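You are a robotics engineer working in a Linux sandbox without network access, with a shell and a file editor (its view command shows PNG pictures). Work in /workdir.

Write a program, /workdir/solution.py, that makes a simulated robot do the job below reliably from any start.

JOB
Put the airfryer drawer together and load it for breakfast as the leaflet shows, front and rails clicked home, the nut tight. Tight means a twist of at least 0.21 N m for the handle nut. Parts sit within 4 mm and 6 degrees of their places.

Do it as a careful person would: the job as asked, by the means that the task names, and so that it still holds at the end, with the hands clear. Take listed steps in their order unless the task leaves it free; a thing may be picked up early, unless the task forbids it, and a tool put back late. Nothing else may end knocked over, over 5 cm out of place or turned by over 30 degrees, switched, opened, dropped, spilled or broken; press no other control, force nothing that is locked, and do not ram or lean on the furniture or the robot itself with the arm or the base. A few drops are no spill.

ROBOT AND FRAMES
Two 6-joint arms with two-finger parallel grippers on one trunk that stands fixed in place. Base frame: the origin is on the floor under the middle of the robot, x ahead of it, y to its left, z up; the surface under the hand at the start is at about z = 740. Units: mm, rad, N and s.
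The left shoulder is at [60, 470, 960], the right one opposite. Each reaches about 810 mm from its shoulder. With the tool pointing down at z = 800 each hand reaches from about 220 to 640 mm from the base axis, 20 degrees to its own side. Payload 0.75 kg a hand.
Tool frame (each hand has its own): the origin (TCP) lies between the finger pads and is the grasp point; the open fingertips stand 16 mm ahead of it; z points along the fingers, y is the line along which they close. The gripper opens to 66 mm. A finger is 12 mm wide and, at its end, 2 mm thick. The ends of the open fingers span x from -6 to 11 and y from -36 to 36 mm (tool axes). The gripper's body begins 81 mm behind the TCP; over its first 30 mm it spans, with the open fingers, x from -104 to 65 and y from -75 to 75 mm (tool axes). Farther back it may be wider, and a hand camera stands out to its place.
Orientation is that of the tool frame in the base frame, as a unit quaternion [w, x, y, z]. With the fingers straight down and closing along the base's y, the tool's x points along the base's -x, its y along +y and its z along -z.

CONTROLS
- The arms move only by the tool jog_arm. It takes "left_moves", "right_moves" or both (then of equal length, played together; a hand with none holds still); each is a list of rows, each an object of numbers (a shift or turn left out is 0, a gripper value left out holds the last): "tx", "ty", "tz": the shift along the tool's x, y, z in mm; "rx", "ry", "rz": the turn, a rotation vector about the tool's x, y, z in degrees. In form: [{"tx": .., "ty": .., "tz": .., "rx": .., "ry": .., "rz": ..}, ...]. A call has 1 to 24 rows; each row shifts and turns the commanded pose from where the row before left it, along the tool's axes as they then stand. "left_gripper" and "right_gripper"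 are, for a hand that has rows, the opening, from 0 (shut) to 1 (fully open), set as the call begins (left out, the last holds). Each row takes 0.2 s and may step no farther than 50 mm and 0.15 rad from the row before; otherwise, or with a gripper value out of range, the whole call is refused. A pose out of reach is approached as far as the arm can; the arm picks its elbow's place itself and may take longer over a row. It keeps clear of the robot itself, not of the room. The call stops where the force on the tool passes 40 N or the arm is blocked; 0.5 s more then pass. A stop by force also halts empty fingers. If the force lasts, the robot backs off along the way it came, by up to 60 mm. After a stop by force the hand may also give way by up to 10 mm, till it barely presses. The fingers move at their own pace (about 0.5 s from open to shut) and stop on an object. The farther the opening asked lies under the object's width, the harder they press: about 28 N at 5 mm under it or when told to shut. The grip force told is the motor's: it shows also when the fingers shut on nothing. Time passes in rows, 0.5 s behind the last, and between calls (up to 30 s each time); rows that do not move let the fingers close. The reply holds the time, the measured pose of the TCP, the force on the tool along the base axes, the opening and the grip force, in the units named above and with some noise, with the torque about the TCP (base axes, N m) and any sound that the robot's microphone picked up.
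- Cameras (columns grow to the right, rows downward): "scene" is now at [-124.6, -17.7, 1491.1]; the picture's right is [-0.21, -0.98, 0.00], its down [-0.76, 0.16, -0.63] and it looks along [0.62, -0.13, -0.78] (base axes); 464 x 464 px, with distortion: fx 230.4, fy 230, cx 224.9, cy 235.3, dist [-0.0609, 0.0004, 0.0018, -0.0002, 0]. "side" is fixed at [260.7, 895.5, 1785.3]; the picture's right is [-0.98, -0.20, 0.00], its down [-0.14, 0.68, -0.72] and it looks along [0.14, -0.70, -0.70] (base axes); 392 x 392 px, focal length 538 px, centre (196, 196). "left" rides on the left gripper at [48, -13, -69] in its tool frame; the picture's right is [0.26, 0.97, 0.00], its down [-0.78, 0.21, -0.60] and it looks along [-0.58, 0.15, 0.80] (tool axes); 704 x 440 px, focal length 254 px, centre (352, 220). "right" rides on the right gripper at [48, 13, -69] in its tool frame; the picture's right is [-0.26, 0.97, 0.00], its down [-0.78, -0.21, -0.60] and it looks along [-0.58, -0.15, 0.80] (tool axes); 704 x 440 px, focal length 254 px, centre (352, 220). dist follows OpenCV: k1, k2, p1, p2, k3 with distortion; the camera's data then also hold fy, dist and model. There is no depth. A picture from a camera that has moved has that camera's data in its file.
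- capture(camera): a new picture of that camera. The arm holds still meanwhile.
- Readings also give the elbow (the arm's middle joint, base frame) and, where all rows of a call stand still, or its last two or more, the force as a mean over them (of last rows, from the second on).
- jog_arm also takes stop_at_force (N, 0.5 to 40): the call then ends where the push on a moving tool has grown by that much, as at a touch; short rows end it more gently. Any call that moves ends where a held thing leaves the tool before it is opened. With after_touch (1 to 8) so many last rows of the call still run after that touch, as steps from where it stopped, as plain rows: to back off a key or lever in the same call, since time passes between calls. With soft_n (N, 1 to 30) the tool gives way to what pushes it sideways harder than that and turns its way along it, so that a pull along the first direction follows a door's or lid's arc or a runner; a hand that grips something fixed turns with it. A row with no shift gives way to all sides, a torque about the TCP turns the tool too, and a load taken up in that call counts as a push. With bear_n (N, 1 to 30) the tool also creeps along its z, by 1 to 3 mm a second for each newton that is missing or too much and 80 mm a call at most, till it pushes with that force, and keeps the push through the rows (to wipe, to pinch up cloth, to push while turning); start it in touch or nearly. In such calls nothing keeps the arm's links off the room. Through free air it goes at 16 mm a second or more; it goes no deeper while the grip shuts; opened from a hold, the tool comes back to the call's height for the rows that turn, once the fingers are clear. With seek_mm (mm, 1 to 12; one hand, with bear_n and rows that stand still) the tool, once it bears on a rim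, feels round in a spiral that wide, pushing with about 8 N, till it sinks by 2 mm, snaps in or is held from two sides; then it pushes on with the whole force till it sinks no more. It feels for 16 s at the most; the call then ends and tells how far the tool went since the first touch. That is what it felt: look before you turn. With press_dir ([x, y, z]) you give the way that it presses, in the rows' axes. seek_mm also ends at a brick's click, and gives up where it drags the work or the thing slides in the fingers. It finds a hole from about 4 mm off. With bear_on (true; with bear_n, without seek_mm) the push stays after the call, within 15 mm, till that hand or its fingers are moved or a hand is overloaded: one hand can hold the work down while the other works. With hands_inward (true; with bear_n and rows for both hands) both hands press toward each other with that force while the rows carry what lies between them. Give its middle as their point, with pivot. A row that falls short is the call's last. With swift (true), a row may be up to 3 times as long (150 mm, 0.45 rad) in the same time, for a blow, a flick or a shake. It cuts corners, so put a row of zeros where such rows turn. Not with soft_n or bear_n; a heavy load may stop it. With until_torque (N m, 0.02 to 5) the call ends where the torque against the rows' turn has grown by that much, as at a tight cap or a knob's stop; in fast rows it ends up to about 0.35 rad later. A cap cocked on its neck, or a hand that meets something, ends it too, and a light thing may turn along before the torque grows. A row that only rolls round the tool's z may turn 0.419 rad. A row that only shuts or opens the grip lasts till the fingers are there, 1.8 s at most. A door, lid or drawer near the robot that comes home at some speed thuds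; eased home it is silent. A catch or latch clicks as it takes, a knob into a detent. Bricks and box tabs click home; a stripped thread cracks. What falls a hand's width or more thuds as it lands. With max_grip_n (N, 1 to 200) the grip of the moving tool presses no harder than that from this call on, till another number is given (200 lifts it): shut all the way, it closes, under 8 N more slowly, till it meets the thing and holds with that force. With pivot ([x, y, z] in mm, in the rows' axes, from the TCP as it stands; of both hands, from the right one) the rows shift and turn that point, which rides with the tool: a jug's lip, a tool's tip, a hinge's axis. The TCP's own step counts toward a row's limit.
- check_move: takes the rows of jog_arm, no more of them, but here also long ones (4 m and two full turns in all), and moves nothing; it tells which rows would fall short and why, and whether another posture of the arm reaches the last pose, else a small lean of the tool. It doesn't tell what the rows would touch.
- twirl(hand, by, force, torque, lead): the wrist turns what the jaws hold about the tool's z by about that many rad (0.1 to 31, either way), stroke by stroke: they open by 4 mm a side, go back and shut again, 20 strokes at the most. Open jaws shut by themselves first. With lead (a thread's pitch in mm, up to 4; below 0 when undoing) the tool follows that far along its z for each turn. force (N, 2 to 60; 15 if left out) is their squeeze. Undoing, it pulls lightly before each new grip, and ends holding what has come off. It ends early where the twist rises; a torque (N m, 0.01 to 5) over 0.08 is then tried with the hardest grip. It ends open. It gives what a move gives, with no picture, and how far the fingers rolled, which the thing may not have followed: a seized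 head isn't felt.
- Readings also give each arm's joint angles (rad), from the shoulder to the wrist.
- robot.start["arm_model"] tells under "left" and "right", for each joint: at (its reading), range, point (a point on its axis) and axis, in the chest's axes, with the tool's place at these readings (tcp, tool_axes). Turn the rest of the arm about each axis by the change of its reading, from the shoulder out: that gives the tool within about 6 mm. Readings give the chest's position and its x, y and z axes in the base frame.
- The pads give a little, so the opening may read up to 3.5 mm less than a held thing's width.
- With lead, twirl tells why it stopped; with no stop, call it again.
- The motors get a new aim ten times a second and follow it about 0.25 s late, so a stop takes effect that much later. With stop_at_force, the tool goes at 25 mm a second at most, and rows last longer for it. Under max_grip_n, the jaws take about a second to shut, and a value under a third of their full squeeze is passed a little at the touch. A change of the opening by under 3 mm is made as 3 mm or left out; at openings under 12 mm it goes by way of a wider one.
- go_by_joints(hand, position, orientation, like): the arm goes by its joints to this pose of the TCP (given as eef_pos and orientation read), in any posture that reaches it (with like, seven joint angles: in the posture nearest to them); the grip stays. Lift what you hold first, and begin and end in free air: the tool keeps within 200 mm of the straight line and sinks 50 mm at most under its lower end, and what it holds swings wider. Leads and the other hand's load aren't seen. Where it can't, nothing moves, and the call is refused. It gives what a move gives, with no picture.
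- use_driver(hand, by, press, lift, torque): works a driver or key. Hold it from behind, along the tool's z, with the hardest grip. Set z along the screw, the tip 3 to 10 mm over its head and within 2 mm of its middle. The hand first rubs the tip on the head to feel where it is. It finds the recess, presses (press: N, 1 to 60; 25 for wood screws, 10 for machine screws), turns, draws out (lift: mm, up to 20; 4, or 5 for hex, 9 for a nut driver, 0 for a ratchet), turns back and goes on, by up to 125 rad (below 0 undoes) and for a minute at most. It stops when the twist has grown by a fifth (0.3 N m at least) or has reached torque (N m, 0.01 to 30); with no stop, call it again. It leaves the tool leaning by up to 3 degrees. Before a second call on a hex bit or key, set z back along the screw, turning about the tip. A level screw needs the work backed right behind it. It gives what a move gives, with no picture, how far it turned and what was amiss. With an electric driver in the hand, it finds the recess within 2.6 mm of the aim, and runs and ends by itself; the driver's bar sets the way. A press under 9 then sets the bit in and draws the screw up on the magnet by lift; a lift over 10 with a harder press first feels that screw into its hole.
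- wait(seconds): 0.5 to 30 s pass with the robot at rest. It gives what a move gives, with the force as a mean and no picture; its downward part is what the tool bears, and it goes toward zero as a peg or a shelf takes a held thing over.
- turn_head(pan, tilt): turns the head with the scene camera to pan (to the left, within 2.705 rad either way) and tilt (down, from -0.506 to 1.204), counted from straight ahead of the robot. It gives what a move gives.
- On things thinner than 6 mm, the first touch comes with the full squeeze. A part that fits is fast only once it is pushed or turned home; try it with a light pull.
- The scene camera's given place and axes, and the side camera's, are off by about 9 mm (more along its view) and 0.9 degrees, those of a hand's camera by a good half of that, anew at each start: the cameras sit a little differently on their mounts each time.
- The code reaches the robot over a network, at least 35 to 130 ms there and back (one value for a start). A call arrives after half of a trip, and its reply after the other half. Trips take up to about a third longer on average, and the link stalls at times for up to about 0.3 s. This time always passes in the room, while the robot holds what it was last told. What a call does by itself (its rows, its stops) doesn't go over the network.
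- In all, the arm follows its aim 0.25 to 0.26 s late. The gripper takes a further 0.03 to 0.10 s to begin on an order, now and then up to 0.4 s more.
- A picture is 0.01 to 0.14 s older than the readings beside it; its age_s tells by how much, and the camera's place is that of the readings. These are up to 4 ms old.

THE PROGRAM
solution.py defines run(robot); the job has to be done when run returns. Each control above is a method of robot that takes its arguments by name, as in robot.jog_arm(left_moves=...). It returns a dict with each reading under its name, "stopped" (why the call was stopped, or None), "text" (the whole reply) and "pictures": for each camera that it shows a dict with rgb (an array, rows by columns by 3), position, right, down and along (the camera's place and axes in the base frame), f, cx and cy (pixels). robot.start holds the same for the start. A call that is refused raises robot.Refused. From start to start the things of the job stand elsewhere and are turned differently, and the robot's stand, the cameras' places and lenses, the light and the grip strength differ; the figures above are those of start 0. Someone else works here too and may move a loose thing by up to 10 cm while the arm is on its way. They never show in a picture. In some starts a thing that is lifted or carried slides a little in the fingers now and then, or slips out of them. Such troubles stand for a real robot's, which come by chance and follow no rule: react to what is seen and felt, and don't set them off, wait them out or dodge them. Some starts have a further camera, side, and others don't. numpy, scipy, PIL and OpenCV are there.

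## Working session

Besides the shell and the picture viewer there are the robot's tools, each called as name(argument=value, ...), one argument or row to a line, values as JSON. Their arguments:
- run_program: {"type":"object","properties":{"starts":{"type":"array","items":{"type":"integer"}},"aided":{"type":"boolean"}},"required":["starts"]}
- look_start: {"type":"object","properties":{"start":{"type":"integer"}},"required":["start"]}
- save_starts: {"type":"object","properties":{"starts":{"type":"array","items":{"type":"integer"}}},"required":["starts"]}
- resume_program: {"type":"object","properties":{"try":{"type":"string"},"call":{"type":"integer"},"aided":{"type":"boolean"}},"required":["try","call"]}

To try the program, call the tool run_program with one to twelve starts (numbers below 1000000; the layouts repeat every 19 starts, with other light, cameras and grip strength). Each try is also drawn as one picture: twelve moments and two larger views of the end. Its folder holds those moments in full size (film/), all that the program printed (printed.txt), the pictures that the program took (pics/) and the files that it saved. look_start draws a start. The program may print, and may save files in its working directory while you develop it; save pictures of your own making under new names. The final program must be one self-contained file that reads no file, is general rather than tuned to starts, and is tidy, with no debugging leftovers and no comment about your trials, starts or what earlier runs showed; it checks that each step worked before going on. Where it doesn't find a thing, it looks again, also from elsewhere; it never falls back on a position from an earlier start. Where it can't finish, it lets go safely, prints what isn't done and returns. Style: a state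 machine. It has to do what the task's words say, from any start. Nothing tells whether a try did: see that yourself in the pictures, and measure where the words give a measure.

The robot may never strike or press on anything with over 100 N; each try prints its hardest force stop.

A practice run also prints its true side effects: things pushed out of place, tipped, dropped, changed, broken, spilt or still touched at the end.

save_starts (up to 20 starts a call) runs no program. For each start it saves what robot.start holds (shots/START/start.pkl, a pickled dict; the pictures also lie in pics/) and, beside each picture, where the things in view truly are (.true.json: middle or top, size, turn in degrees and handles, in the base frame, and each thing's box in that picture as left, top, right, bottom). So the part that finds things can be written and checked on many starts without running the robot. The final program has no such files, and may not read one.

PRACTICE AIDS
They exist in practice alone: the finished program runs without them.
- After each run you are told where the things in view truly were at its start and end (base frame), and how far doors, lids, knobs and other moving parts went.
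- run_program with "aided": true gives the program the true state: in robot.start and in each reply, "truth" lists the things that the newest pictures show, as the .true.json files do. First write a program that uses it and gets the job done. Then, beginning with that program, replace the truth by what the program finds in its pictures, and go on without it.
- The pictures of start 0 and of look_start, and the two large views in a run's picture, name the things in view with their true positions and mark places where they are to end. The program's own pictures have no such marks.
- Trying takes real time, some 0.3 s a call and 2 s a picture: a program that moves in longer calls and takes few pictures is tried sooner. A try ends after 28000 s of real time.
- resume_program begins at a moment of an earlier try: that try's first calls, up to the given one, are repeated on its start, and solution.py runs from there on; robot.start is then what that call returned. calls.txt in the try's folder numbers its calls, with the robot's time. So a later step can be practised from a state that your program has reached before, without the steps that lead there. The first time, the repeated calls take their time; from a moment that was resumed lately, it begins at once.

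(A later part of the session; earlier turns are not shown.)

```bash
cd /workdir; cat src/j_grasp.py src/k_plan.py
```

```text
# ---------------------------------------------------------------- ways to hold the parts

PAD = np.array([1.5, 0., 10.])


class Grasp:
    """The tool's pose in a part's frame, with the pads on point and closing along across.

    The fingers lean by tilt from the direction toward. Only some grasps serve to put the part into its seat;
    some have one finger inside the part."""

    def __init__(self, point, across, toward, tilt, width, spare, cost=0., squeeze=200., seats=True, inside=False):
        along = rot(across * tilt * DEG) @ toward
        R = np.c_[np.cross(across, along), across, along]
        self.T, self.point = pose(point - R @ PAD, R), np.array(point, float)
        self.width, self.opening, self.squeeze, self.seats = width, min(OPEN, width + spare), squeeze, seats
        self.release, self.inside, self.tilt, self.cost = width + 9, inside, tilt, cost + (tilt / 40) ** 2


def pinches(points, directions, width, spare, toward=(-UP,), most=50, cost=lambda point: 0., **how):
    return [Grasp(point, k * across, way, tilt, width, spare, cost(point), **how) for point in points for across in directions
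            for way in toward for k in (1, -1) for tilt in range(-most, most + 1, 10)]


AROUND = [rz(a * DEG) @ EX for a in range(0, 180, 15)]
GRASPS = {
    'pan': (pinches([(x, k * 78.5, 64) for x in (0, -50, 50) for k in (1, -1)], [EY], 3., 22, cost=lambda p: abs(p[0]) / 80)
            + pinches([(k * 93.5, y, 64) for y in (0, -40, 40) for k in (1, -1)], [EX], 3., 22, cost=lambda p: abs(p[1]) / 80)),
    'front': (pinches([(0, y, 76) for y in (0, -20, 20)], [EX], 19.6, 14, cost=lambda p: abs(p[1]) / 20)
              + pinches([(25, 0, 34)], [EY], 27., 16, [unit((-1, 0, -1))], 20, seats=False)),
    'handle': pinches([(32, 0, 9), (32, 0, 13)], [EY], 24.4, 16, cost=lambda p: (p[2] - 9) / 6),
    'nut': pinches([(0, 0, 10)], AROUND, 29.4, 16, most=30),
    'plate': pinches([(0, 0, 39)], [EX], 7.8, 20) + pinches([(0, 0, 39)], [EY], 29.2, 18, cost=lambda p: .3),
    'mould': [grasp for a in range(0, 360, 15) for R in [rz(a * DEG)] for grasp in
              pinches([R @ (21.1, 0, 33)], [R @ ry(6 * DEG) @ EX], 4., 16, [R @ ry(6 * DEG) @ -UP], 30, inside=True)],
    'rail': (pinches([(x, 0, 11) for x in (0, -40, 40)], [EY], 11., 16, cost=lambda p: abs(p[0]) / 25)
             + pinches([(0, 0, 14)], [EY], 11., 9, cost=lambda p: 1.)
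             + [grasp for k in (1, -1) for grasp in
                pinches([(x, k * 2.5, 13) for x in (0, -40, 40)], [UP], 26., 14, [-k * EY], 40, seats=False)]),
    'spit': pinches([(0, y, .5) for y in (0, -20, 20)], [EX], 22., 10, cost=lambda p: abs(p[1]) / 20, squeeze=4.)}


def strain(hand, T):
    """How awkward it is for a hand to be at each of many poses; infinite where it can't."""
    q = hand.arm.solve(T) - hand.known.x[hand.offset]
    span = np.maximum(hand.arm.span(q), hand.arm.stretch(T) - 4)
    cost = ((np.maximum(0, span - 540) / 50) ** 2 + (np.maximum(0, span - 570) / 12) ** 2
            + (q[..., 3] / 1.5) ** 2 + (q[..., 5] / 2.8) ** 4 + (np.maximum(0, .6 - q[..., 4]) / .3) ** 2)
    return np.where((span < REACH - 5) & np.all((q > JOINT_LOW + .1) & (q < JOINT_HIGH - .1), -1), cost, np.inf)


def backed(T, way):
    return T @ pose((0, 0, -way))
# ---------------------------------------------------------------- planning how a part gets to its place

REGRASP = 3.
FAN = np.array([rz(a)[:2, 0] for a in np.arange(16) * np.pi / 8], np.float32)


class Plan:
    """A hand takes a part with a grasp, perhaps passes it on at a meeting, and it ends at target."""

    def __init__(self, cost, part, hand, grasp, twin, target, meeting=None, second=None):
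        self.cost, self.part, self.hand, self.grasp, self.start = cost, part, hand, grasp, part.T @ twin
        self.target, self.meeting, self.second, self.final = target, meeting, second, False


def cheapest(*plans):
    return min((plan for plan in plans if plan), key=lambda plan: plan.cost, default=None)


def in_order(costs, most):
    """The indices of the lowest finite costs, the lowest first."""
    order = np.argsort(costs, axis=None)[:most]
    return zip(*np.unravel_index(order[np.isfinite(costs.ravel()[order])], costs.shape))


def efforts(hand, grasps, poses, rise):
    """For each pose of a part and each grasp, how awkward it is to hold the part there and so high above."""
    T = np.asarray(poses)[:, None] @ np.array([grasp.T for grasp in grasps])
    costs, near = np.full(T.shape[:2], np.inf), hand.arm.stretch(T) < REACH
    costs[near] = strain(hand, T[near])
    if rise:
        costs[near] += np.where(np.isfinite(strain(hand, lifted(T[near], rise))), 0, np.inf)
    return costs


def try_seats(world):
    """Notes for each seat the cost of each grasp, by the room that the parts before it leave to the fingers."""
    near = [(world.pan.shape, np.eye(4))]
    for part in world.leaflet:
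        T, costs = part.seat.on(np.eye(4)), []
        for grasp in GRASPS[part.kind.name]:
            room = min(least_gap(hand_bodies(backed(T @ grasp.T, way), grasp.release), near, 6., 1.) for way in (0, 25))
            costs.append(grasp.cost + (6 - room) / 4 if grasp.seats and room >= 1 else np.inf)
        part.seat.costs = np.array(costs)
        near.append((part.shape, T))


def seating_efforts(hand, part, seats, most=np.inf):
    """For each pose of its seat and each grasp up to some cost, how awkward it is to put a part in."""
    grasps, usable = GRASPS[part.kind.name], np.flatnonzero(part.seat.costs < most)
    costs = np.full((len(seats), len(grasps)), np.inf)
    costs[:, usable] = efforts(hand, [grasps[g] for g in usable], seats, part.seat.entry + 22)
    return costs + part.seat.costs


def tightness(world, hand, part, T, grasp, width, near):
    """A cost for how little room the fingers have about a part at T; infinite if there is none."""
    room = 6.
    for way in (0, 25):
        bodies = hand.bodies(backed(T @ grasp.T, way), width)
        room = least_gap(bodies, near, room, .5)
        if room < .5 or not world.clear(bodies, [(world.board.shape, world.board.T)] + [(part.shape, T)] * (not grasp.inside), .2):
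            return np.inf
    return (6 - room) / 4


def neighbours(world, part):
    return world.obstacles(but=(part, world.board), hands=())


def takes(world, part, hand):
    """For each grasp, the cost of taking a part from where it lies, and the twin of its pose that serves best."""
    grasps, twins, known, near = GRASPS[part.kind.name], part.kind.twins, {}, neighbours(world, part)
    if part.carried:
        return np.array([0 if grasp is hand.grasp else np.inf for grasp in grasps]), twins[:1] * len(grasps)
    costs = .5 * efforts(hand, grasps, part.T @ np.array(twins), 35)
    for k, g in zip(*np.nonzero(np.isfinite(costs))):
        key = np.round(twins[k] @ grasps[g].T + .0123, 2).tobytes()
        if key not in known:
            known[key] = tightness(world, hand, part, part.T @ twins[k], grasps[g], grasps[g].opening, near)
        costs[k, g] += known[key]
    return costs.min(0), [twins[k] for k in costs.argmin(0)]


def plan_direct(world, part, starts, targets, ends):
    """The best way for one hand; starts holds what takes tells, and ends the costs by target and grasp, for each hand."""
    grasps, near, best = GRASPS[part.kind.name], neighbours(world, part), None
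    for hand, (costs, twins) in starts.items():
        total = costs + ends[hand]
        for t, g in in_order(total, 250):
            if best and total[t, g] >= best.cost:
                break
            cost = total[t, g] + tightness(world, hand, part, targets[t], grasps[g], grasps[g].release, near)
            if np.isfinite(cost):
                best = cheapest(best, Plan(cost, part, hand, grasps[g], twins[g], targets[t]))
    return best


def meetings(part):
    """Poses of a part in the air between the hands."""
    return np.array([pose((x, 0, 960), rz(yaw * DEG) @ ry(pitch * DEG) @ rx(roll * DEG)) @ pose(-part.kind.middle)
                     for x in (330, 400) for yaw in range(0, 360, 30) for pitch in (-25, 0, 25) for roll in range(0, 360, 45)])


def plan_handover(world, part, starts, targets, ends):
    """The best way on which one hand passes a part to the other."""
    grasps, places, near, best = GRASPS[part.kind.name], meetings(part), neighbours(world, part), None
    there = {hand: efforts(hand, grasps, places, 0) for hand in world.hands.values()}
    for giver, (costs, twins) in starts.items():
        taker = world.other(giver)
        giving, taking = there[giver] + costs, there[taker] + ends[taker].min(0) + REGRASP
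        pairs = np.array([(column[:, None] + taking).min(0) for column in giving.T])
        for a, b in in_order(pairs, 1500):
            if best and pairs[a, b] >= best.cost:
                break
            first, second = grasps[a], grasps[b]
            if np.linalg.norm(first.point - second.point) < 30:
                continue
            place = places[np.argmin(giving[:, a] + taking[:, b])]
            if all(least_gap(giver.bodies(backed(place @ first.T, one), first.opening),
                             taker.bodies(backed(place @ second.T, other), second.opening), 12, 12) >= 12
                   for one, other in ((0, 0), (0, 30), (30, 0))):
                for t, in in_order(ends[taker][:, b], 10):
                    cost = (pairs[a, b] + ends[taker][t, b] - ends[taker][:, b].min()
                            + tightness(world, taker, part, targets[t], second, second.release, near))
                    if np.isfinite(cost):
                        best = cheapest(best, Plan(cost, part, giver, first, twins[a], targets[t], place, second))
    return best


def plan_way(world, part, starts, targets, ends):
    plan = plan_direct(world, part, starts, targets, ends)
    if part.kind.passable and (plan is None or plan.cost > REGRASP + 1):
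        plan = cheapest(plan, plan_handover(world, part, starts, targets, ends))
    return plan


def ground(corners, step=12.):
    """Points all over the ground that lies under a convex body."""
    rim = cv2.convexHull(corners[:, :2].astype(np.float32))[:, 0].astype(float)
    edge = np.vstack([np.linspace(a, b, int(np.linalg.norm(b - a) / step) + 2)[:-1] for a, b in zip(rim, np.roll(rim, -1, 0))])
    points = np.vstack([edge.mean(0) + (edge - edge.mean(0)) * share for share in (1, .66, .33)])
    return points[np.unique(np.round(points / step * 2), axis=0, return_index=True)[1]]


def grounds(world, but):
    """The ground that each loose part takes up, and the rack."""
    taken = {part: ground(apply(part.T, part.shape.all)) for part in world.parts
             if part.found and part is not but and not part.rides_on(but) and not part.carried}
    taken[world.board] = ground(apply(world.board.T, np.vstack(world.board.shape.corners[1:])))
    return taken


def ground_gaps(corners, poses, points):
    """How far the ground under a convex body keeps from points, in each of many upright poses."""
    reach = (corners[:, :2] @ FAN.T).max(0).astype(np.float32)
    gaps = []
    for T in np.array_split(poses, len(poses) * len(points) // 20000 + 1):
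        local = ((points - T[:, None, :2, 3]) @ T[:, :2, :2]).astype(np.float32)
        gaps.append((np.tensordot(FAN, local, (1, 2)) - reach[:, None, None]).max(0).min(1))
    return np.concatenate(gaps)


def free_spots(world, part, reserved):
    """Upright poses of a part on the board that are clear of the others and of reserved ground, and a cost for each."""
    n, B = 5000, world.board.T
    places = apply(B, np.c_[world.rng.uniform(-1, 1, (n, 2)) * BOARD_HALF, np.zeros(n)])
    poses = nudged(part.kind.rests[0][0], np.c_[places, np.zeros((n, 2)), world.rng.uniform(0, 2 * np.pi, n)])
    corners = .75 * box(*np.c_[part.shape.low, part.shape.high].ravel())
    seen_as = inv(B) @ poses
    on_board = corners @ seen_as[:, :2, :3].transpose(0, 2, 1) + seen_as[:, None, :2, 3]
    poses = poses[np.all(np.abs(on_board) < BOARD_HALF - 10, (1, 2)) & (poses[:, 0, 3] < 630)]
    room = np.min([ground_gaps(part.shape.all, poses, points) for points in [reserved, *grounds(world, part).values()]], 0)
    costs = np.where(room > 12, np.square(np.maximum(0, 45 - room) / 18), np.inf)
    best = np.array([k for k, in in_order(costs, 400)], int)
    return poses[best], costs[best]


def plan_aside(world, part, starts, seatings, reserved):
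    """The best way to set a part down upright where it is out of the way, and easily taken to its seat."""
    spots, costs = free_spots(world, part, reserved)
    if not len(spots):
        return None
    grasps = GRASPS[part.kind.name]
    there = {hand: .5 * efforts(hand, grasps, spots, 35) for hand in starts}
    onward = np.min([(there[hand] + seatings[hand]).min(1) for hand in starts], 0)
    onward = np.minimum(onward, min(costs.min() for costs in seatings.values()) + 2 * REGRASP)
    from_above = [grasp.cost if grasp.T[2, 2] < -.3 else np.inf for grasp in grasps]
    return plan_way(world, part, starts, spots, {hand: there[hand] + from_above + (costs + onward)[:, None] for hand in starts})


def plan_clearing(world, part, way):
    """The best way to take a part out of the way on which the pan is to be dragged."""
    starts = {hand: takes(world, part, hand) for hand in world.hands.values()}
    seatings = {hand: seating_efforts(hand, part, [part.seat.on(way[-1])]) for hand in starts}
    reserved = np.vstack([ground(apply(T, world.pan.shape.all), 25) for T in way] + [drawer_ground(way[-1])])
    return plan_aside(world, part, starts, {hand: np.minimum(costs, 20) for hand, costs in seatings.items()}, reserved)


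def plan_fitting(world, part):
    """The best way to put a part into its seat, or else somewhere from where it can be put there."""
    starts = {hand: takes(world, part, hand) for hand in world.hands.values()}
    seatings = {hand: seating_efforts(hand, part, [part.seat.T]) for hand in starts}
    plan = plan_way(world, part, starts, [part.seat.T], seatings)
    if plan:
        plan.final = True
    if plan is None or plan.cost > REGRASP + min(costs.min() for costs in seatings.values()) + 1:
        detour = plan_aside(world, part, starts, seatings, drawer_ground(world.pan.T))
        if detour:
            detour.cost += REGRASP + 2 * part.detours
        plan = cheapest(plan, detour)
    return plan


# ---------------------------------------------------------------- planning where the pan goes

DRAWER = np.vstack([box(-95, 118, -85, 85, 0, 1), box(118, 222, -20, 20, 0, 1)])
STRIDE, SWING = 20., 15 * DEG
CLEARING = {'rail': 1., 'mould': 2., 'nut': 2., 'handle': 2., 'front': 4., 'plate': 5., 'spit': 30., 'board': 99.}


def drawer_ground(T):
    return ground(apply(T, DRAWER))


def nut_grips(seat):
    """The two poses of the tool from which the nut is turned, with the fingers clear of the front."""
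    return np.array([seat @ pose((0, 0, 13), rz(a) @ DOWN) @ pose(-PAD * UP) for a in (np.pi, 0)])


def station_costs(world, poses):
    """How awkward all the work that is left would be with the pan in each of many poses."""
    costs = np.zeros(len(poses))
    for part in world.parts:
        if part.seat and not part.seated:
            hands = world.hands.values() if part.kind.name == 'rail' else [min(
                world.hands.values(), key=lambda hand: np.linalg.norm(hand.arm.shoulder - part.middle))]
            most = part.seat.costs.min() + 1.05
            effort = np.min([seating_efforts(hand, part, part.seat.on(poses), most).min(1) for hand in hands], 0)
            costs += np.minimum(effort - part.seat.costs.min(), 12) * (1.5 if part.seat.feel else 1)
    if not world.nut_tight:
        grips = nut_grips(world.nut.seat.on(poses))
        costs += np.minimum(np.min([strain(hand, grips).min(0) for hand in world.hands.values()], 0), 30)
    seen_as = inv(world.board.T) @ poses
    pressed = np.array([(112, 0, 0), (-70, 78, 0), (70, 78, 0), (-70, -78, 0), (70, -78, 0)])[:, None]
    beyond = np.abs(np.sum(seen_as[:, :2, :3] * pressed[:, None], -1) + seen_as[:, :2, 3]) - BOARD_HALF
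    return costs + np.maximum(beyond.max((0, 2)) + 4, 0) / 3


def plan_drag(world, fixed):
    """The way on which the pan is best dragged to where both hands can work in it, and the parts that are in that way."""
    pan, start = world.pan, world.pan.T
    origin = np.r_[start[:2, 3], yaw_of(start)]
    xs = range(min(0, int((355 - origin[0]) / STRIDE)), max(1, int((520 - origin[0]) / STRIDE) + 1))
    ys = range(min(0, int((-160 - origin[1]) / STRIDE)), max(0, int((160 - origin[1]) / STRIDE)) + 1)
    nodes = list(itertools.product(xs, ys, range(24)))
    index, places = {node: k for k, node in enumerate(nodes)}, origin + np.array(nodes) * [STRIDE, STRIDE, SWING]
    poses = nudged(pose((0, 0, BOARD_TOP)), np.c_[places[:, :2], np.zeros((len(nodes), 3)), places[:, 2]])
    first, taken = index[0, 0, 0], grounds(world, pan)
    body = np.vstack([apply(inv(start) @ thing.T, thing.shape.all) for thing in world.things if thing is pan or thing.rides_on(pan)])
    gone = np.linalg.norm(places[:, :2] - origin[:2], axis=1) + 100 * np.abs(wrap(places[:, 2] - origin[2]))
    gaps = np.array([ground_gaps(body, poses, points) for points in taken.values()])
    blocked = gaps < np.minimum(14, gaps[:, first, None] - 1 + .05 * gone)
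    behind = np.max((inv(world.board.T) @ poses)[:, 1] @ np.c_[body, np.ones(len(body))].T, 1)
    allowed = behind < max(behind[first] + 5, BOARD_HALF[1] + 40)

    stations = np.flatnonzero((places[:, 0] < 480) & (np.abs(places[:, 1]) < 100) | (np.arange(len(nodes)) == first))
    endings = dict(zip(stations, station_costs(world, poses[stations])))
    crowded = dict(zip(stations, np.array([ground_gaps(DRAWER, poses[stations], points) < 16 for points in taken.values()]).T))
    prices = np.array([CLEARING['board' if thing in fixed else thing.kind.name] for thing in taken])
    queue, reached, best = [(0., first, first, np.zeros(len(taken), bool))], {}, (np.inf,)
    offers = {first: 0.}
    while queue and queue[0][0] < best[0]:
        cost, k, before, moved = heapq.heappop(queue)
        if k in reached:
            continue
        reached[k] = before
        if k in endings:
            total = cost + endings[k] + prices @ (crowded[k] & ~moved)
            best = (total, k, moved | crowded[k]) if total < best[0] else best
        for step in itertools.product((-1, 0, 1), repeat=3):
            n = index.get((nodes[k][0] + step[0], nodes[k][1] + step[1], (nodes[k][2] + step[2]) % 24))
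            if n is not None and n not in reached and allowed[n]:
                far = 1 + max(0, places[n, 0] - 450) / 80
                offer = (cost + .04 * np.hypot(step[0], step[1]) + .07 * far * abs(step[2]) + .8 * (k == first)
                         + prices @ (blocked[:, n] & ~moved))
                if offer < offers.get(n, np.inf):
                    offers[n] = offer
                    heapq.heappush(queue, (offer, n, k, moved | blocked[:, n]))
    way = [best[1]]
    while way[-1] != first:
        way.append(reached[way[-1]])
    blockers = [thing for thing, moved in zip(taken, best[2]) if moved and thing not in fixed]
    return poses[way[::-1]], sorted(blockers, key=lambda thing: -CLEARING[thing.kind.name])


def plan_pull(world, way):
    """The hand and the grasp that take the pan farthest along its way, and the part of the way that they cover."""
    pan, near, options = world.pan, neighbours(world, world.pan), []
    for hand in world.hands.values():
        grasps = GRASPS['pan']
        costs = efforts(hand, grasps, way, 5) + [grasp.cost for grasp in grasps]
        costs[0, np.isinf(efforts(hand, grasps, way[:1], 35)[0])] = np.inf
        rolls = hand.arm.solve(way[:, None] @ np.array([grasp.T for grasp in grasps]))
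        costs[1:][np.abs(np.diff(rolls, axis=0)).max(2) > .8] = np.inf
        worst = np.maximum.accumulate(costs)
        merits = .5 * worst - np.arange(len(way))[:, None] * 4 / len(way)
        for k, g in in_order(merits[1:], 400):
            options.append((merits[k + 1, g], len(options), hand, grasps[g], k + 2))
    for _, _, hand, grasp, n in sorted(options):
        if all(np.isfinite(tightness(world, hand, pan, T, grasp, grasp.opening, near)) for T in way[:n]):
            return hand, grasp, way[1:n]
    raise Trouble('neither hand can get hold of the pan')
```

```bash
cd /workdir; cat src/g_world.py src/i_move.py dev/t_log.py
```

```text
# ---------------------------------------------------------------- the world: hands, parts, and looking at them

AIM_PIXEL = np.array([0., -.38, 1.])


class World:
    def __init__(self, robot):
        self.rig, self.known, self.rng = Rig(robot), Filter(), np.random.default_rng(0)
        self.hands = {side: Hand(self.known, arm) for side, arm in self.rig.arms.items()}
        self.scene_camera = None
        self.board, self.pan, self.front, self.handle, self.nut, self.plate = (Thing(self.known, *what) for what in (
            ('board', 'grey'), ('pan', 'dark'), ('front', 'dark'), ('handle', 'slate'), ('nut', 'red'), ('plate', 'black')))
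        self.moulds = [Thing(self.known, 'mould', colour) for colour in ('teal', 'teal', 'orange', 'orange')]
        self.rails = [Thing(self.known, 'rail', 'grey') for _ in range(2)]
        self.spits = [Thing(self.known, 'spit', 'pink') for _ in range(4)]
        self.parts = [self.pan, self.front, self.plate, self.nut, *self.moulds, *self.spits, self.handle, *self.rails]
        self.leaflet = [self.front, self.handle, self.nut, self.plate, *self.moulds, *self.rails, *self.spits]
        self.front.seat = Seat(self.pan, (107.5, 0, 10), 25.4, 18., push=15., feel=4., aside=12.)
        self.handle.seat = Seat(self.front, (26.4, 0, 45), 30., 4.5, feel=5., aside=10., over=10.)
        self.nut.seat = Seat(self.front, (26.4, 0, 69), 6.5, 3.7, feel=6., aside=10., over=10.)
        self.plate.seat = Seat(self.pan, (0, 0, 3.6), 68., 6., play=2.)
        for mould, (x, y) in zip(self.moulds, ((-45, 36), (45, -36), (45, 36), (-45, -36))):
            mould.seat = Seat(self.plate, (x, y, 0), 15., 6.)
        for rail, y in zip(self.rails, (78.5, -78.5)):
            rail.seat = Seat(self.pan, (0, y, 65.6), 17.4, 8., push=20., feel=3.)
        for spit, x in zip(self.spits, (-60, -20, 20, 60)):
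            spit.seat = Seat(self.pan, (x, 0, 83.3), 10., 4.5)
        self.nut_tight = False

    @property
    def things(self):
        return [thing for thing in [self.board] + self.parts if thing.found]

    def other(self, hand):
        return self.hands['left' if hand.arm.side == 'right' else 'right']

    def share_out(self):
        """Of two loose parts that are alike, the one more to the left gets the seat that is more to the left."""
        for a, b in (self.moulds[:2], self.moulds[2:], self.rails):
            crossed = (a.middle[1] - b.middle[1]) * (a.seat.T[1, 3] - b.seat.T[1, 3]) < 0
            if crossed and all(part.found and part.parent is None and not part.misses for part in (a, b)):
                i, j = self.leaflet.index(a), self.leaflet.index(b)
                self.leaflet[i], self.leaflet[j], a.seat, b.seat = b, a, b.seat, a.seat

    # room

    def obstacles(self, but=(), hands=None):
        """Shapes and poses of all that is known, but for some things or hands and what rides on them."""
        bodies = [(thing.shape, thing.T) for thing in self.things if not any(thing is one or thing.rides_on(one) for one in but)]
        return bodies + [body for hand in (self.hands.values() if hands is None else hands) if hand not in but for body in hand.bodies()]

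    def room(self, bodies, obstacles, enough=30., need=-np.inf):
        """How far bodies keep from obstacles, the table and what stands behind the board."""
        corners = np.vstack([apply(T, shape.all) for shape, T in bodies])
        least = min(enough, corners[:, 2].min() - TABLE_TOP)
        if self.board.found:
            behind = apply(inv(self.board.T), corners)
            least = min(least, np.min(BOARD_HALF[1] + 95 + .3 * behind[:, 2] - behind[:, 1]))
        return least_gap(bodies, obstacles, least, need)

    def clear(self, bodies, obstacles, need):
        return self.room(bodies, obstacles, need, need) >= need

    # pictures

    def take(self, hand=None):
        """A picture from a hand's camera, or from the head's."""
        name = hand.arm.side if hand else 'scene'
        data = self.rig.call('capture', camera=name)['pictures'][name]
        C = pose(data['position'], square_up(np.c_[data['right'], data['down'], data['along']]))
        if hand:
            hand.see(C)
        elif self.scene_camera is None:
            self.scene_camera = Camera(self.known, C, spread(9., .8))
        for each in self.hands.values():
            each.catch_up()
        camera = hand.camera if hand else self.scene_camera
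        camera.picture = Picture(data, camera)
        return camera.picture

    def in_view(self, picture, thing):
        """The edges of a thing that a picture should show."""
        C, T = picture.camera.T, thing.T
        edges = edges_of(thing.shape, apply(inv(T), C[:3, 3]), picture.focal[0])
        X = apply(inv(C) @ T, edges.point)
        edges = edges.pick((X[:, 2] > 25) & picture.within(picture.project(X)))
        blinds = [(other.shape, other.T, -.25) for other in self.things if other is not thing]
        for hand in self.hands.values():
            blinds += [(shape, B, 1.) for shape, B in hand.bodies()[:2 if picture.camera is hand.camera else 4]]
        for shape, B, margin in blinds:
            if len(edges):
                edges = edges.pick(~shape.hides(apply(inv(B), C[:3, 3]), apply(inv(B) @ T, edges.point), margin))
        return edges.thinned(260) if len(edges) else edges

    def views(self, hand, target, distance, heights=(90, 75, 60), rolls=range(0, 360, 20)):
        """Poses of the tool from which its camera has target clear of the fingers, with their joint angles."""
        aim = unit(hand.camera.local[:3, :3] @ AIM_PIXEL)
        side = unit(np.cross(aim, UP))
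        for height in heights:
            for bearing in range(0, 360, 30) if height < 90 else (0,):
                out = rz(bearing * DEG) @ ry(-height * DEG)[:, 0]
                level = rz(bearing * DEG)[:, 1]
                R0 = np.c_[-out, level, np.cross(-out, level)] @ np.c_[aim, side, np.cross(aim, side)].T
                for roll in rolls:
                    R = rot(out * roll * DEG) @ R0
                    T = pose(target + out * distance - R @ hand.camera.local[:3, 3], R)
                    q = hand.joints_for(T)
                    if hand.arm.reaches(T, q, 8):
                        yield T, q, (height, bearing)
# ---------------------------------------------------------------- moving a hand among the things

def lifted(T, height):
    return pose(height * UP) @ T


def apart(A, B):
    """How far two poses are apart, a turn counting as its way at 100 mm."""
    d = between(A, B)
    return max(np.linalg.norm(d[:3]), 100 * np.linalg.norm(d[3:]))


class Mover:
    """Takes one hand to true poses, and looks through its camera."""

    def __init__(self, world, hand):
        self.world, self.hand, self.arm = world, hand, hand.arm

    def bodies(self, T):
        """The hand and its load with the tool at T."""
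        shift = T @ inv(self.hand.T)
        return self.hand.bodies(T) + [(thing.shape, shift @ thing.T) for thing in self.world.things if thing.rides_on(self.hand)]

    def joints(self, T):
        """The joint angles for T, which is first drawn toward the shoulder if it's too far away."""
        while self.arm.stretch(T) > 596:
            T = pose(2 * unit((self.arm.shoulder - apply(T, (0, 0, -HAND))) * [1, 1, .2])) @ T
        return self.hand.joints_for(T)

    def sampled(self, a, b, step):
        n = int(max(apart(self.arm.forward(a), self.arm.forward(b)) / step, np.abs(b - a).max() * 150 / step)) + 1
        return list(np.linspace(a, b, n + 1)[1:])

    def ascent(self, T, q, height, step):
        """The joint angles from q, at which the tool is at T, straight up to a height."""
        path = [q]
        for rise in np.linspace(0, height - T[2, 3], int((height - T[2, 3]) / step) + 2)[1:] if height > T[2, 3] else ():
            path.append(np.clip(path[-1] + wrap(self.joints(lifted(T, rise)) - path[-1]), JOINT_LOW, JOINT_HIGH))
        return path

    def route(self, goal, step):
        """A free way to the joint angles goal, as low as may be: up, across and down."""
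        world, hand = self.world, self.hand
        obstacles = world.obstacles(but=[hand])
        ends = [hand.T, hand.pose_at(goal)]
        rooms = [world.room(self.bodies(T), obstacles) for T in ends]

        def free(path, growth):
            for q in path[::max(1, int(24 / step))]:
                T = hand.pose_at(q)
                need = min(20., *(room - 2 + max(growth * apart(T, end), apart(T, end) / 4 - 40) for room, end in zip(rooms, ends)))
                if not world.clear(self.bodies(T), obstacles, need):
                    return False
            return True

        low = min(T[2, 3] for T in ends)
        for height in (0, low + 35, low + 70, low + 110, low + 160, 1080):
            up, down = (self.ascent(T, q, height, step) for T, q in zip(ends, (self.arm.q, goal)))
            across = self.sampled(up[-1], down[-1], step)
            if free(across, .15) and free(up[1:] + down[1:], 0):
                return up[1:] + up[-1:] * (len(up) > 1) + across + down[::-1]
        return None

    def reach_one(self, goals):
        """Goes through free air to the first of some joint angles to which it finds a way, and tells whether there is one."""
        for goal in itertools.islice(goals, 5):
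            path = self.route(goal, 22. if self.hand.held else 36.)
            if path:
                stopped = self.arm.follow(path, settle=True)
                if stopped:
                    raise Trouble(f'the {self.arm.side} hand was stopped on its way: {stopped}')
                return True
        return False

    def travel(self, T):
        if not self.reach_one([self.joints(T)]):
            raise Trouble(f'the {self.arm.side} hand has no free way')

    def line(self, goal, step):
        """The joint angles along a straight line from the tool's pose to goal."""
        start, path = self.hand.T, [self.arm.q]
        n = int(apart(start, goal) / step) + 1
        for k in range(1, n + 1):
            path.append(self.hand.joints_for(blend(start, goal, k / n), path[-1]))
        return path[1:]

    def glide(self, goal, step=10., settle=True, **how):
        """Goes straight to goal; tells why it was stopped, if it was."""
        return self.arm.follow(self.line(goal, step), settle=settle, **how)

    def come_to(self, goal, within=.7, tries=4):
        """Goes to a goal nearby until the readings agree with it."""
        for _ in range(tries):
            if apart(self.hand.T, goal) < within or self.glide(goal, 6.):
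                break
        return apart(self.hand.T, goal)

    def park(self):
        """Holds the hand up at its own side, out of the other's way."""
        T = pose((450, -430 * self.arm.sign, 1150), ry(-80 * DEG) @ DOWN)
        if apart(self.arm.forward(self.arm.q), T) > 40:
            self.travel(self.hand.pose_at(self.arm.solve(T)))
        if not self.arm.in_step:
            self.arm.fall_in_step()

    def face(self, target, distance, heights=(90, 75, 60), across=None):
        """Turns the camera on target, with the picture's width along the direction across if one is given."""
        world, hand = self.world, self.hand

        def cost(view):
            T, q, (height, _) = view
            wide = T[:3, :3] @ hand.camera.local[:3, 0]
            askew = 0 if across is None else 2 * np.arccos(min(1, abs(wide @ across)))
            return abs(heights[0] - height) / 25 + askew + .4 * abs(q[3]) + .25 * np.abs(q - self.arm.q).sum()

        if self.arm.width < OPEN - 5:
            self.arm.grip(OPEN)
        obstacles = world.obstacles(but=[hand])
        views = sorted(world.views(hand, target, distance, heights), key=cost)[:40]
        return self.reach_one(q for T, q, _ in views if world.clear(self.bodies(T), obstacles, 20))

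    def watch(self, part, base):
        """Puts the camera where it can best tell how a part stands to the one that is to take it, if it can."""
        world, hand, now = self.world, self.hand, self.arm.q
        obstacles, other, options = world.obstacles(but=[hand]), world.other(hand).bodies(), {}
        for distance in (230, 310, 400):
            views = world.views(hand, (part.middle + base.middle) / 2, distance, (28, 42, 58), range(0, 360, 45))
            for T, q, way in sorted(views, key=lambda view: np.abs(view[1] - now).sum() + 2 * abs(view[1][3])):
                if (way in options or q[4] < .3 or abs(q[3]) > 1.9 or not world.clear(hand.bodies(T), obstacles, 25)
                        or least_gap(hand.bodies(T), other, 70, 70) < 70):
                    continue
                self.arm.q = q
                options[way] = np.log(vagueness(world, hand.camera.picture, part, base)) + .05 * np.abs(q - now).sum(), q
                self.arm.q = now
            if len(options) > 5:
                break
        return self.reach_one(q for _, q in sorted(options.values(), key=lambda option: option[0]))


def vagueness(world, picture, part, base):
    """About how far off a picture from its camera's present place would leave the part's foot, sideways of base."""
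    at = np.c_[np.eye(3), -skew(part.T[:3, 3] - CENTRE)][:2]
    total = 0
    for thing in (part, base):
        about = np.linalg.inv(twist(thing.middle))
        H = about.T @ np.diag(spread(4., 3.) ** -2.) @ about
        edges = world.in_view(picture, thing)
        if len(edges):
            J = Trace(picture, thing, edges).J
            H += J.T @ (J * edges.weight[:, None]) / (1 + edges.weight.sum() / 60)
        total += np.trace(at @ np.linalg.solve(H, at.T))
    return np.sqrt(total)
import pickle,time,os,io,types,traceback
np.set_printoptions(precision=1,suppress=True,linewidth=170)
def _shared():
    S={('g',k):v for k,v in globals().items() if isinstance(v,(type,types.FunctionType)) and not k.startswith('_') and (getattr(v,'__module__',None)==Job.__module__)}
    for k,v in KINDS.items(): S['kind',k]=v;S['shape',k]=v.shape
    for k,v in GRASPS.items():
        for n,g in enumerate(v): S['grasp',k,n]=g
    return S
_S={}
def freeze(job):
    if not _S: _S.update({id(v):k for k,v in _shared().items()})
    f=io.BytesIO()
    class P(pickle.Pickler):
        def persistent_id(s,o):
            if o is job.world.rig.robot: return ('robot',)
            if isinstance(o,Picture): return ('picture',)
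            if isinstance(o,Spy): return ('spy',)
            return _S.get(id(o))
    P(f).dump(job);return f.getvalue()
def thaw(b,robot):
    S=_shared();S['robot',]=robot;S['picture',]=None;S['spy',]=None
    class U(pickle.Unpickler):
        def persistent_load(s,k): return S[tuple(k)]
    job=U(io.BytesIO(b)).load();vars(job.world.rig).pop('call',None)
    fresh=Job(robot)
    for a,b in [(job,fresh),(job.world,fresh.world),*zip(job.world.rig.arms.values(),fresh.world.rig.arms.values()),*zip(job.workers.values(),fresh.workers.values()),*zip(job.workers,fresh.workers),*zip([job.world.board]+job.world.parts,[fresh.world.board]+fresh.world.parts)]:
        for k,v in vars(b).items():
            if k not in vars(a): setattr(a,k,v)
    for a,b in zip(job.world.leaflet,fresh.world.leaflet):
        for k,v in vars(b.seat).items():
            if k not in('base','costs') and (k!='local' or np.abs(a.seat.local-v).max()<3): setattr(a.seat,k,v)
    for w in job.workers.values(): w.picture=w.hand.camera.picture=Picture(dict(rgb=np.zeros((440,704,3),np.uint8),f=254.,cx=352,cy=220),w.hand.camera)
    return job
TN={'pan':'fryer pan','front':'drawer front','handle':'drawer handle','nut':'handle nut','plate':'crisper plate','teal mould':'teal egg mould','orange mould':'orange egg mould','rail':'notched rail','spit':'sausage spit','board':'white kitchen board'}
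def versus(t,truth):
    c=apply(t.T,t.shape.centre);o=[x for x in truth if x['name']==TN[t.name]]
    if not o: return None,None
    x=min(o,key=lambda x:np.linalg.norm(c-x['centre']));return c-x['centre'],x
def rel(a,b):
    T=inv(b)@a;return f'{T[:3,3]} rot{rotvec(T[:3,:3])/DEG}'
def shares(m): return ' '.join(f'{t.name.split()[-1]}:{v.share:.2f}/{v.amount:.0f}' for t,v in m.seen.items() if v.amount>25 or t is m.hand.held)
class Spy:
    """Logs every call, with the state before it."""
    def __init__(s,job,first=0):
        rig=job.world.rig
        s.job,s.n,s.call,s.f,s.t,s.last=job,first,rig.call,open('log.pk','wb'),open('trace.txt','w'),{};rig.call=s
        pickle.dump((first,'start',{},{k:v for k,v in rig.robot.start.items() if k!='pictures'},None),s.f)
    def say(s,*a): print(f'[{s.n}]',*a,file=s.t,flush=True)
    def __call__(s,control,**a):
        S=freeze(s.job) if control=='capture' else None
        r=s.call(control,**a);s.n+=1
        q=dict(r)
        if control!='capture': q.pop('pictures',None)
        else: q['pictures']={k:dict(v,rgb=cv2.imencode('.png',np.asarray(v['rgb']),[cv2.IMWRITE_PNG_COMPRESSION,1])[1]) for k,v in r['pictures'].items()}
        pickle.dump((s.n,control,a,q,S),s.f);s.f.flush();s.last=r
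        if 'clock' in r: s.clock=r['clock']
        if r.get('stopped') or r.get('heard'): s.say(f'   {control}: {str(r.get("stopped"))[:110]} {r.get("heard") or ""}')
        if 'the right tool went since the first touch' in r or 'the left tool went since the first touch' in r: s.say('   seek',[v for k,v in r.items() if 'first touch' in k])
        return r
def tell_plan(p):
    return f"{p.part.name} cost {p.cost:.1f} {p.hand.arm.side} tilt {p.grasp.tilt} at {p.grasp.point}"+(f" > {p.second.tilt}" if p.second else '')+(' final' if p.final else f' to {p.target[:2,3]}')
def instrument(spy):
    def after(cls,name,f):
        old=getattr(cls,name)
        def new(self,*a,**k):
            r=old(self,*a,**k);f(self,r,*a,**k);return r
        setattr(cls,name,new)
    def look(m,r):
        h=m.hand.held or m.mate.hand.held;extra=''
        if h and h.seat and apart(h.T,h.seat.T)<130: extra=' seat '+rel(h.T,h.seat.T)
        if m.hand.held: extra+=f' grip {rel(m.hand.T,h.T@m.hand.grasp.T)} w{m.arm.width:.1f}'
        spy.say(f'  look {m.arm.side[0]}',shares(m),extra)
    after(Worker,'look',look)
    def closed(m,r,part,grasp):
        spy.say(f'  closed {m.arm.width:.1f}',rel(m.hand.T,part.T@grasp.T))
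    after(Worker,'close_on',closed)
    low=Worker.lower
    def lower(m,T):
        low(m,T);p=m.hand.held;d=(inv(p.seat.T)@p.T)[:3,3];g=(inv(p.seat.T)@T)[:3,3]
        if np.hypot(*g[:2])<20: vars(spy).setdefault('steps',[]).append(f'{g[2]:.0f}:{d[0]-g[0]:.1f},{d[1]-g[1]:.1f},{d[2]-g[2]:.1f}')
    Worker.lower=lower
    tch=Worker.touched
    def touched(m,share):
        if getattr(spy,'steps',None): spy.say('  sink',' '.join(spy.steps));spy.steps=[]
        tch(m,share)
    Worker.touched=touched
    old=globals()['vagueness']
    def vag(world,picture,part,base):
        v=old(world,picture,part,base)
        if picture.camera.parent.held: spy.say(f'  vagueness {v:.2f}')
        return v
    globals()['vagueness']=vag
PLACES={'drawer front':[(121.3,0,52,0)],'drawer handle':[(169.9,0,64,0)],'handle nut':[(133.9,0,81,None)],'crisper plate':[(0,0,28.5,180)],'teal egg mould':[(-45,36,23.5,None),(45,-36,23.5,None)],'orange egg mould':[(45,36,23.5,None),(-45,-36,23.5,None)],'notched rail':[(0,78.5,79,180),(0,-78.5,79,180)],'sausage spit':[(x,-4.5,84,0) for x in(-60,-20,20,60)]}
def judge_truth(truth):
    pan=[t for t in truth if t['name']=='fryer pan']
    if not pan: return 'no pan'
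    P=pose(np.array(pan[0]['centre'])-[0,0,41],rz(pan[0]['yaw']*DEG))@pose((-11.5,0,0));out=[];n=0;worst=0
    for t in truth:
        if t['name'] in PLACES:
            c=apply(inv(P),t['centre']);p=min(PLACES[t['name']],key=lambda p:np.linalg.norm(c-p[:3]));d=c-p[:3];n+=1
            dy=0 if p[3] is None else wrap(t['yaw']-pan[0]['yaw'],p[3] or 360);tl=t['tilt']*('spit' not in t['name']);worst=max(worst,np.linalg.norm(d))
            if np.linalg.norm(d)>2.9 or abs(dy)>4 or tl>3: out.append(f"{t['name'].split()[-1]}{np.round(d).astype(int)}y{dy:.0f}t{tl}")
    return f'{n}/14 seen, worst {worst:.1f} '+' '.join(out[:5])
def run(robot):
    n=0;until=None
    if robot.start.get('clock',0)>1:
        tag,n=open('/workdir/dev/resume.txt').read().split()[:2];n=int(n)
        job=thaw(open(f'/workdir/runs/{tag}/state_{n}.pk','rb').read(),robot)
        try_seats(job.world);job.troubles=0
        for a in job.world.rig.arms.values():
            if a.side+'_eef_pos' in robot.start: a.read(robot.start)
    else: job=Job(robot)
    spy=Spy(job,n);instrument(spy);t0=time.time();stop=open('/workdir/dev/stop.txt').read().strip() if os.path.exists('/workdir/dev/stop.txt') else ''
    while job.state:
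        name=job.state.__name__;before=job.troubles
        if not os.path.exists(f'state_{spy.n}.pk'): open(f'state_{spy.n}.pk','wb').write(freeze(job))
        if name not in('decide','deliver'): spy.say(f'== {name}',tell_plan(job.plan) if name in('fetch',) else job.wanted().name if name=='search' else job.plan.part.name if name in('fit_in','set_down','hand_over','set_right') else '',f'({getattr(spy,"clock",0):.0f} s, real {time.time()-t0:.0f}, cpu {time.process_time():.0f})')
        if stop and eval(stop): break
        if os.path.exists('/workdir/dev/exp.py'):
            G=dict(globals());exec(open('/workdir/dev/exp.py').read(),G)
            if G['when'](job,name,spy):
                try: G['experiment'](job,spy)
                except Exception: print(traceback.format_exc()[-700:])
                break
        try:
            out=io.StringIO()
            with contextlib.redirect_stdout(out): job.step()
            if out.getvalue(): spy.say('!!',out.getvalue().strip());print(f'[{spy.n}]',out.getvalue().strip()[:90])
        except Exception: spy.say(traceback.format_exc());print(traceback.format_exc()[-700:]);break
        if name=='check' or name=='inspect':
            for p in ([job.plan.part] if name=='check' else job.world.leaflet): spy.say('  sits',p.name,rel(p.T,p.seat.T))
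    r=job.world.rig.call('capture',camera='scene')
    if 'truth' in r: print('JUDGE',judge_truth(r['truth']));spy.say('JUDGE',judge_truth(r['truth']))
    open('state_end.pk','wb').write(freeze(job))
    print(f'calls {spy.n} clock {getattr(spy,"clock",0):.0f} real {time.time()-t0:.0f} cpu {time.process_time():.0f} troubles {job.troubles}')
```

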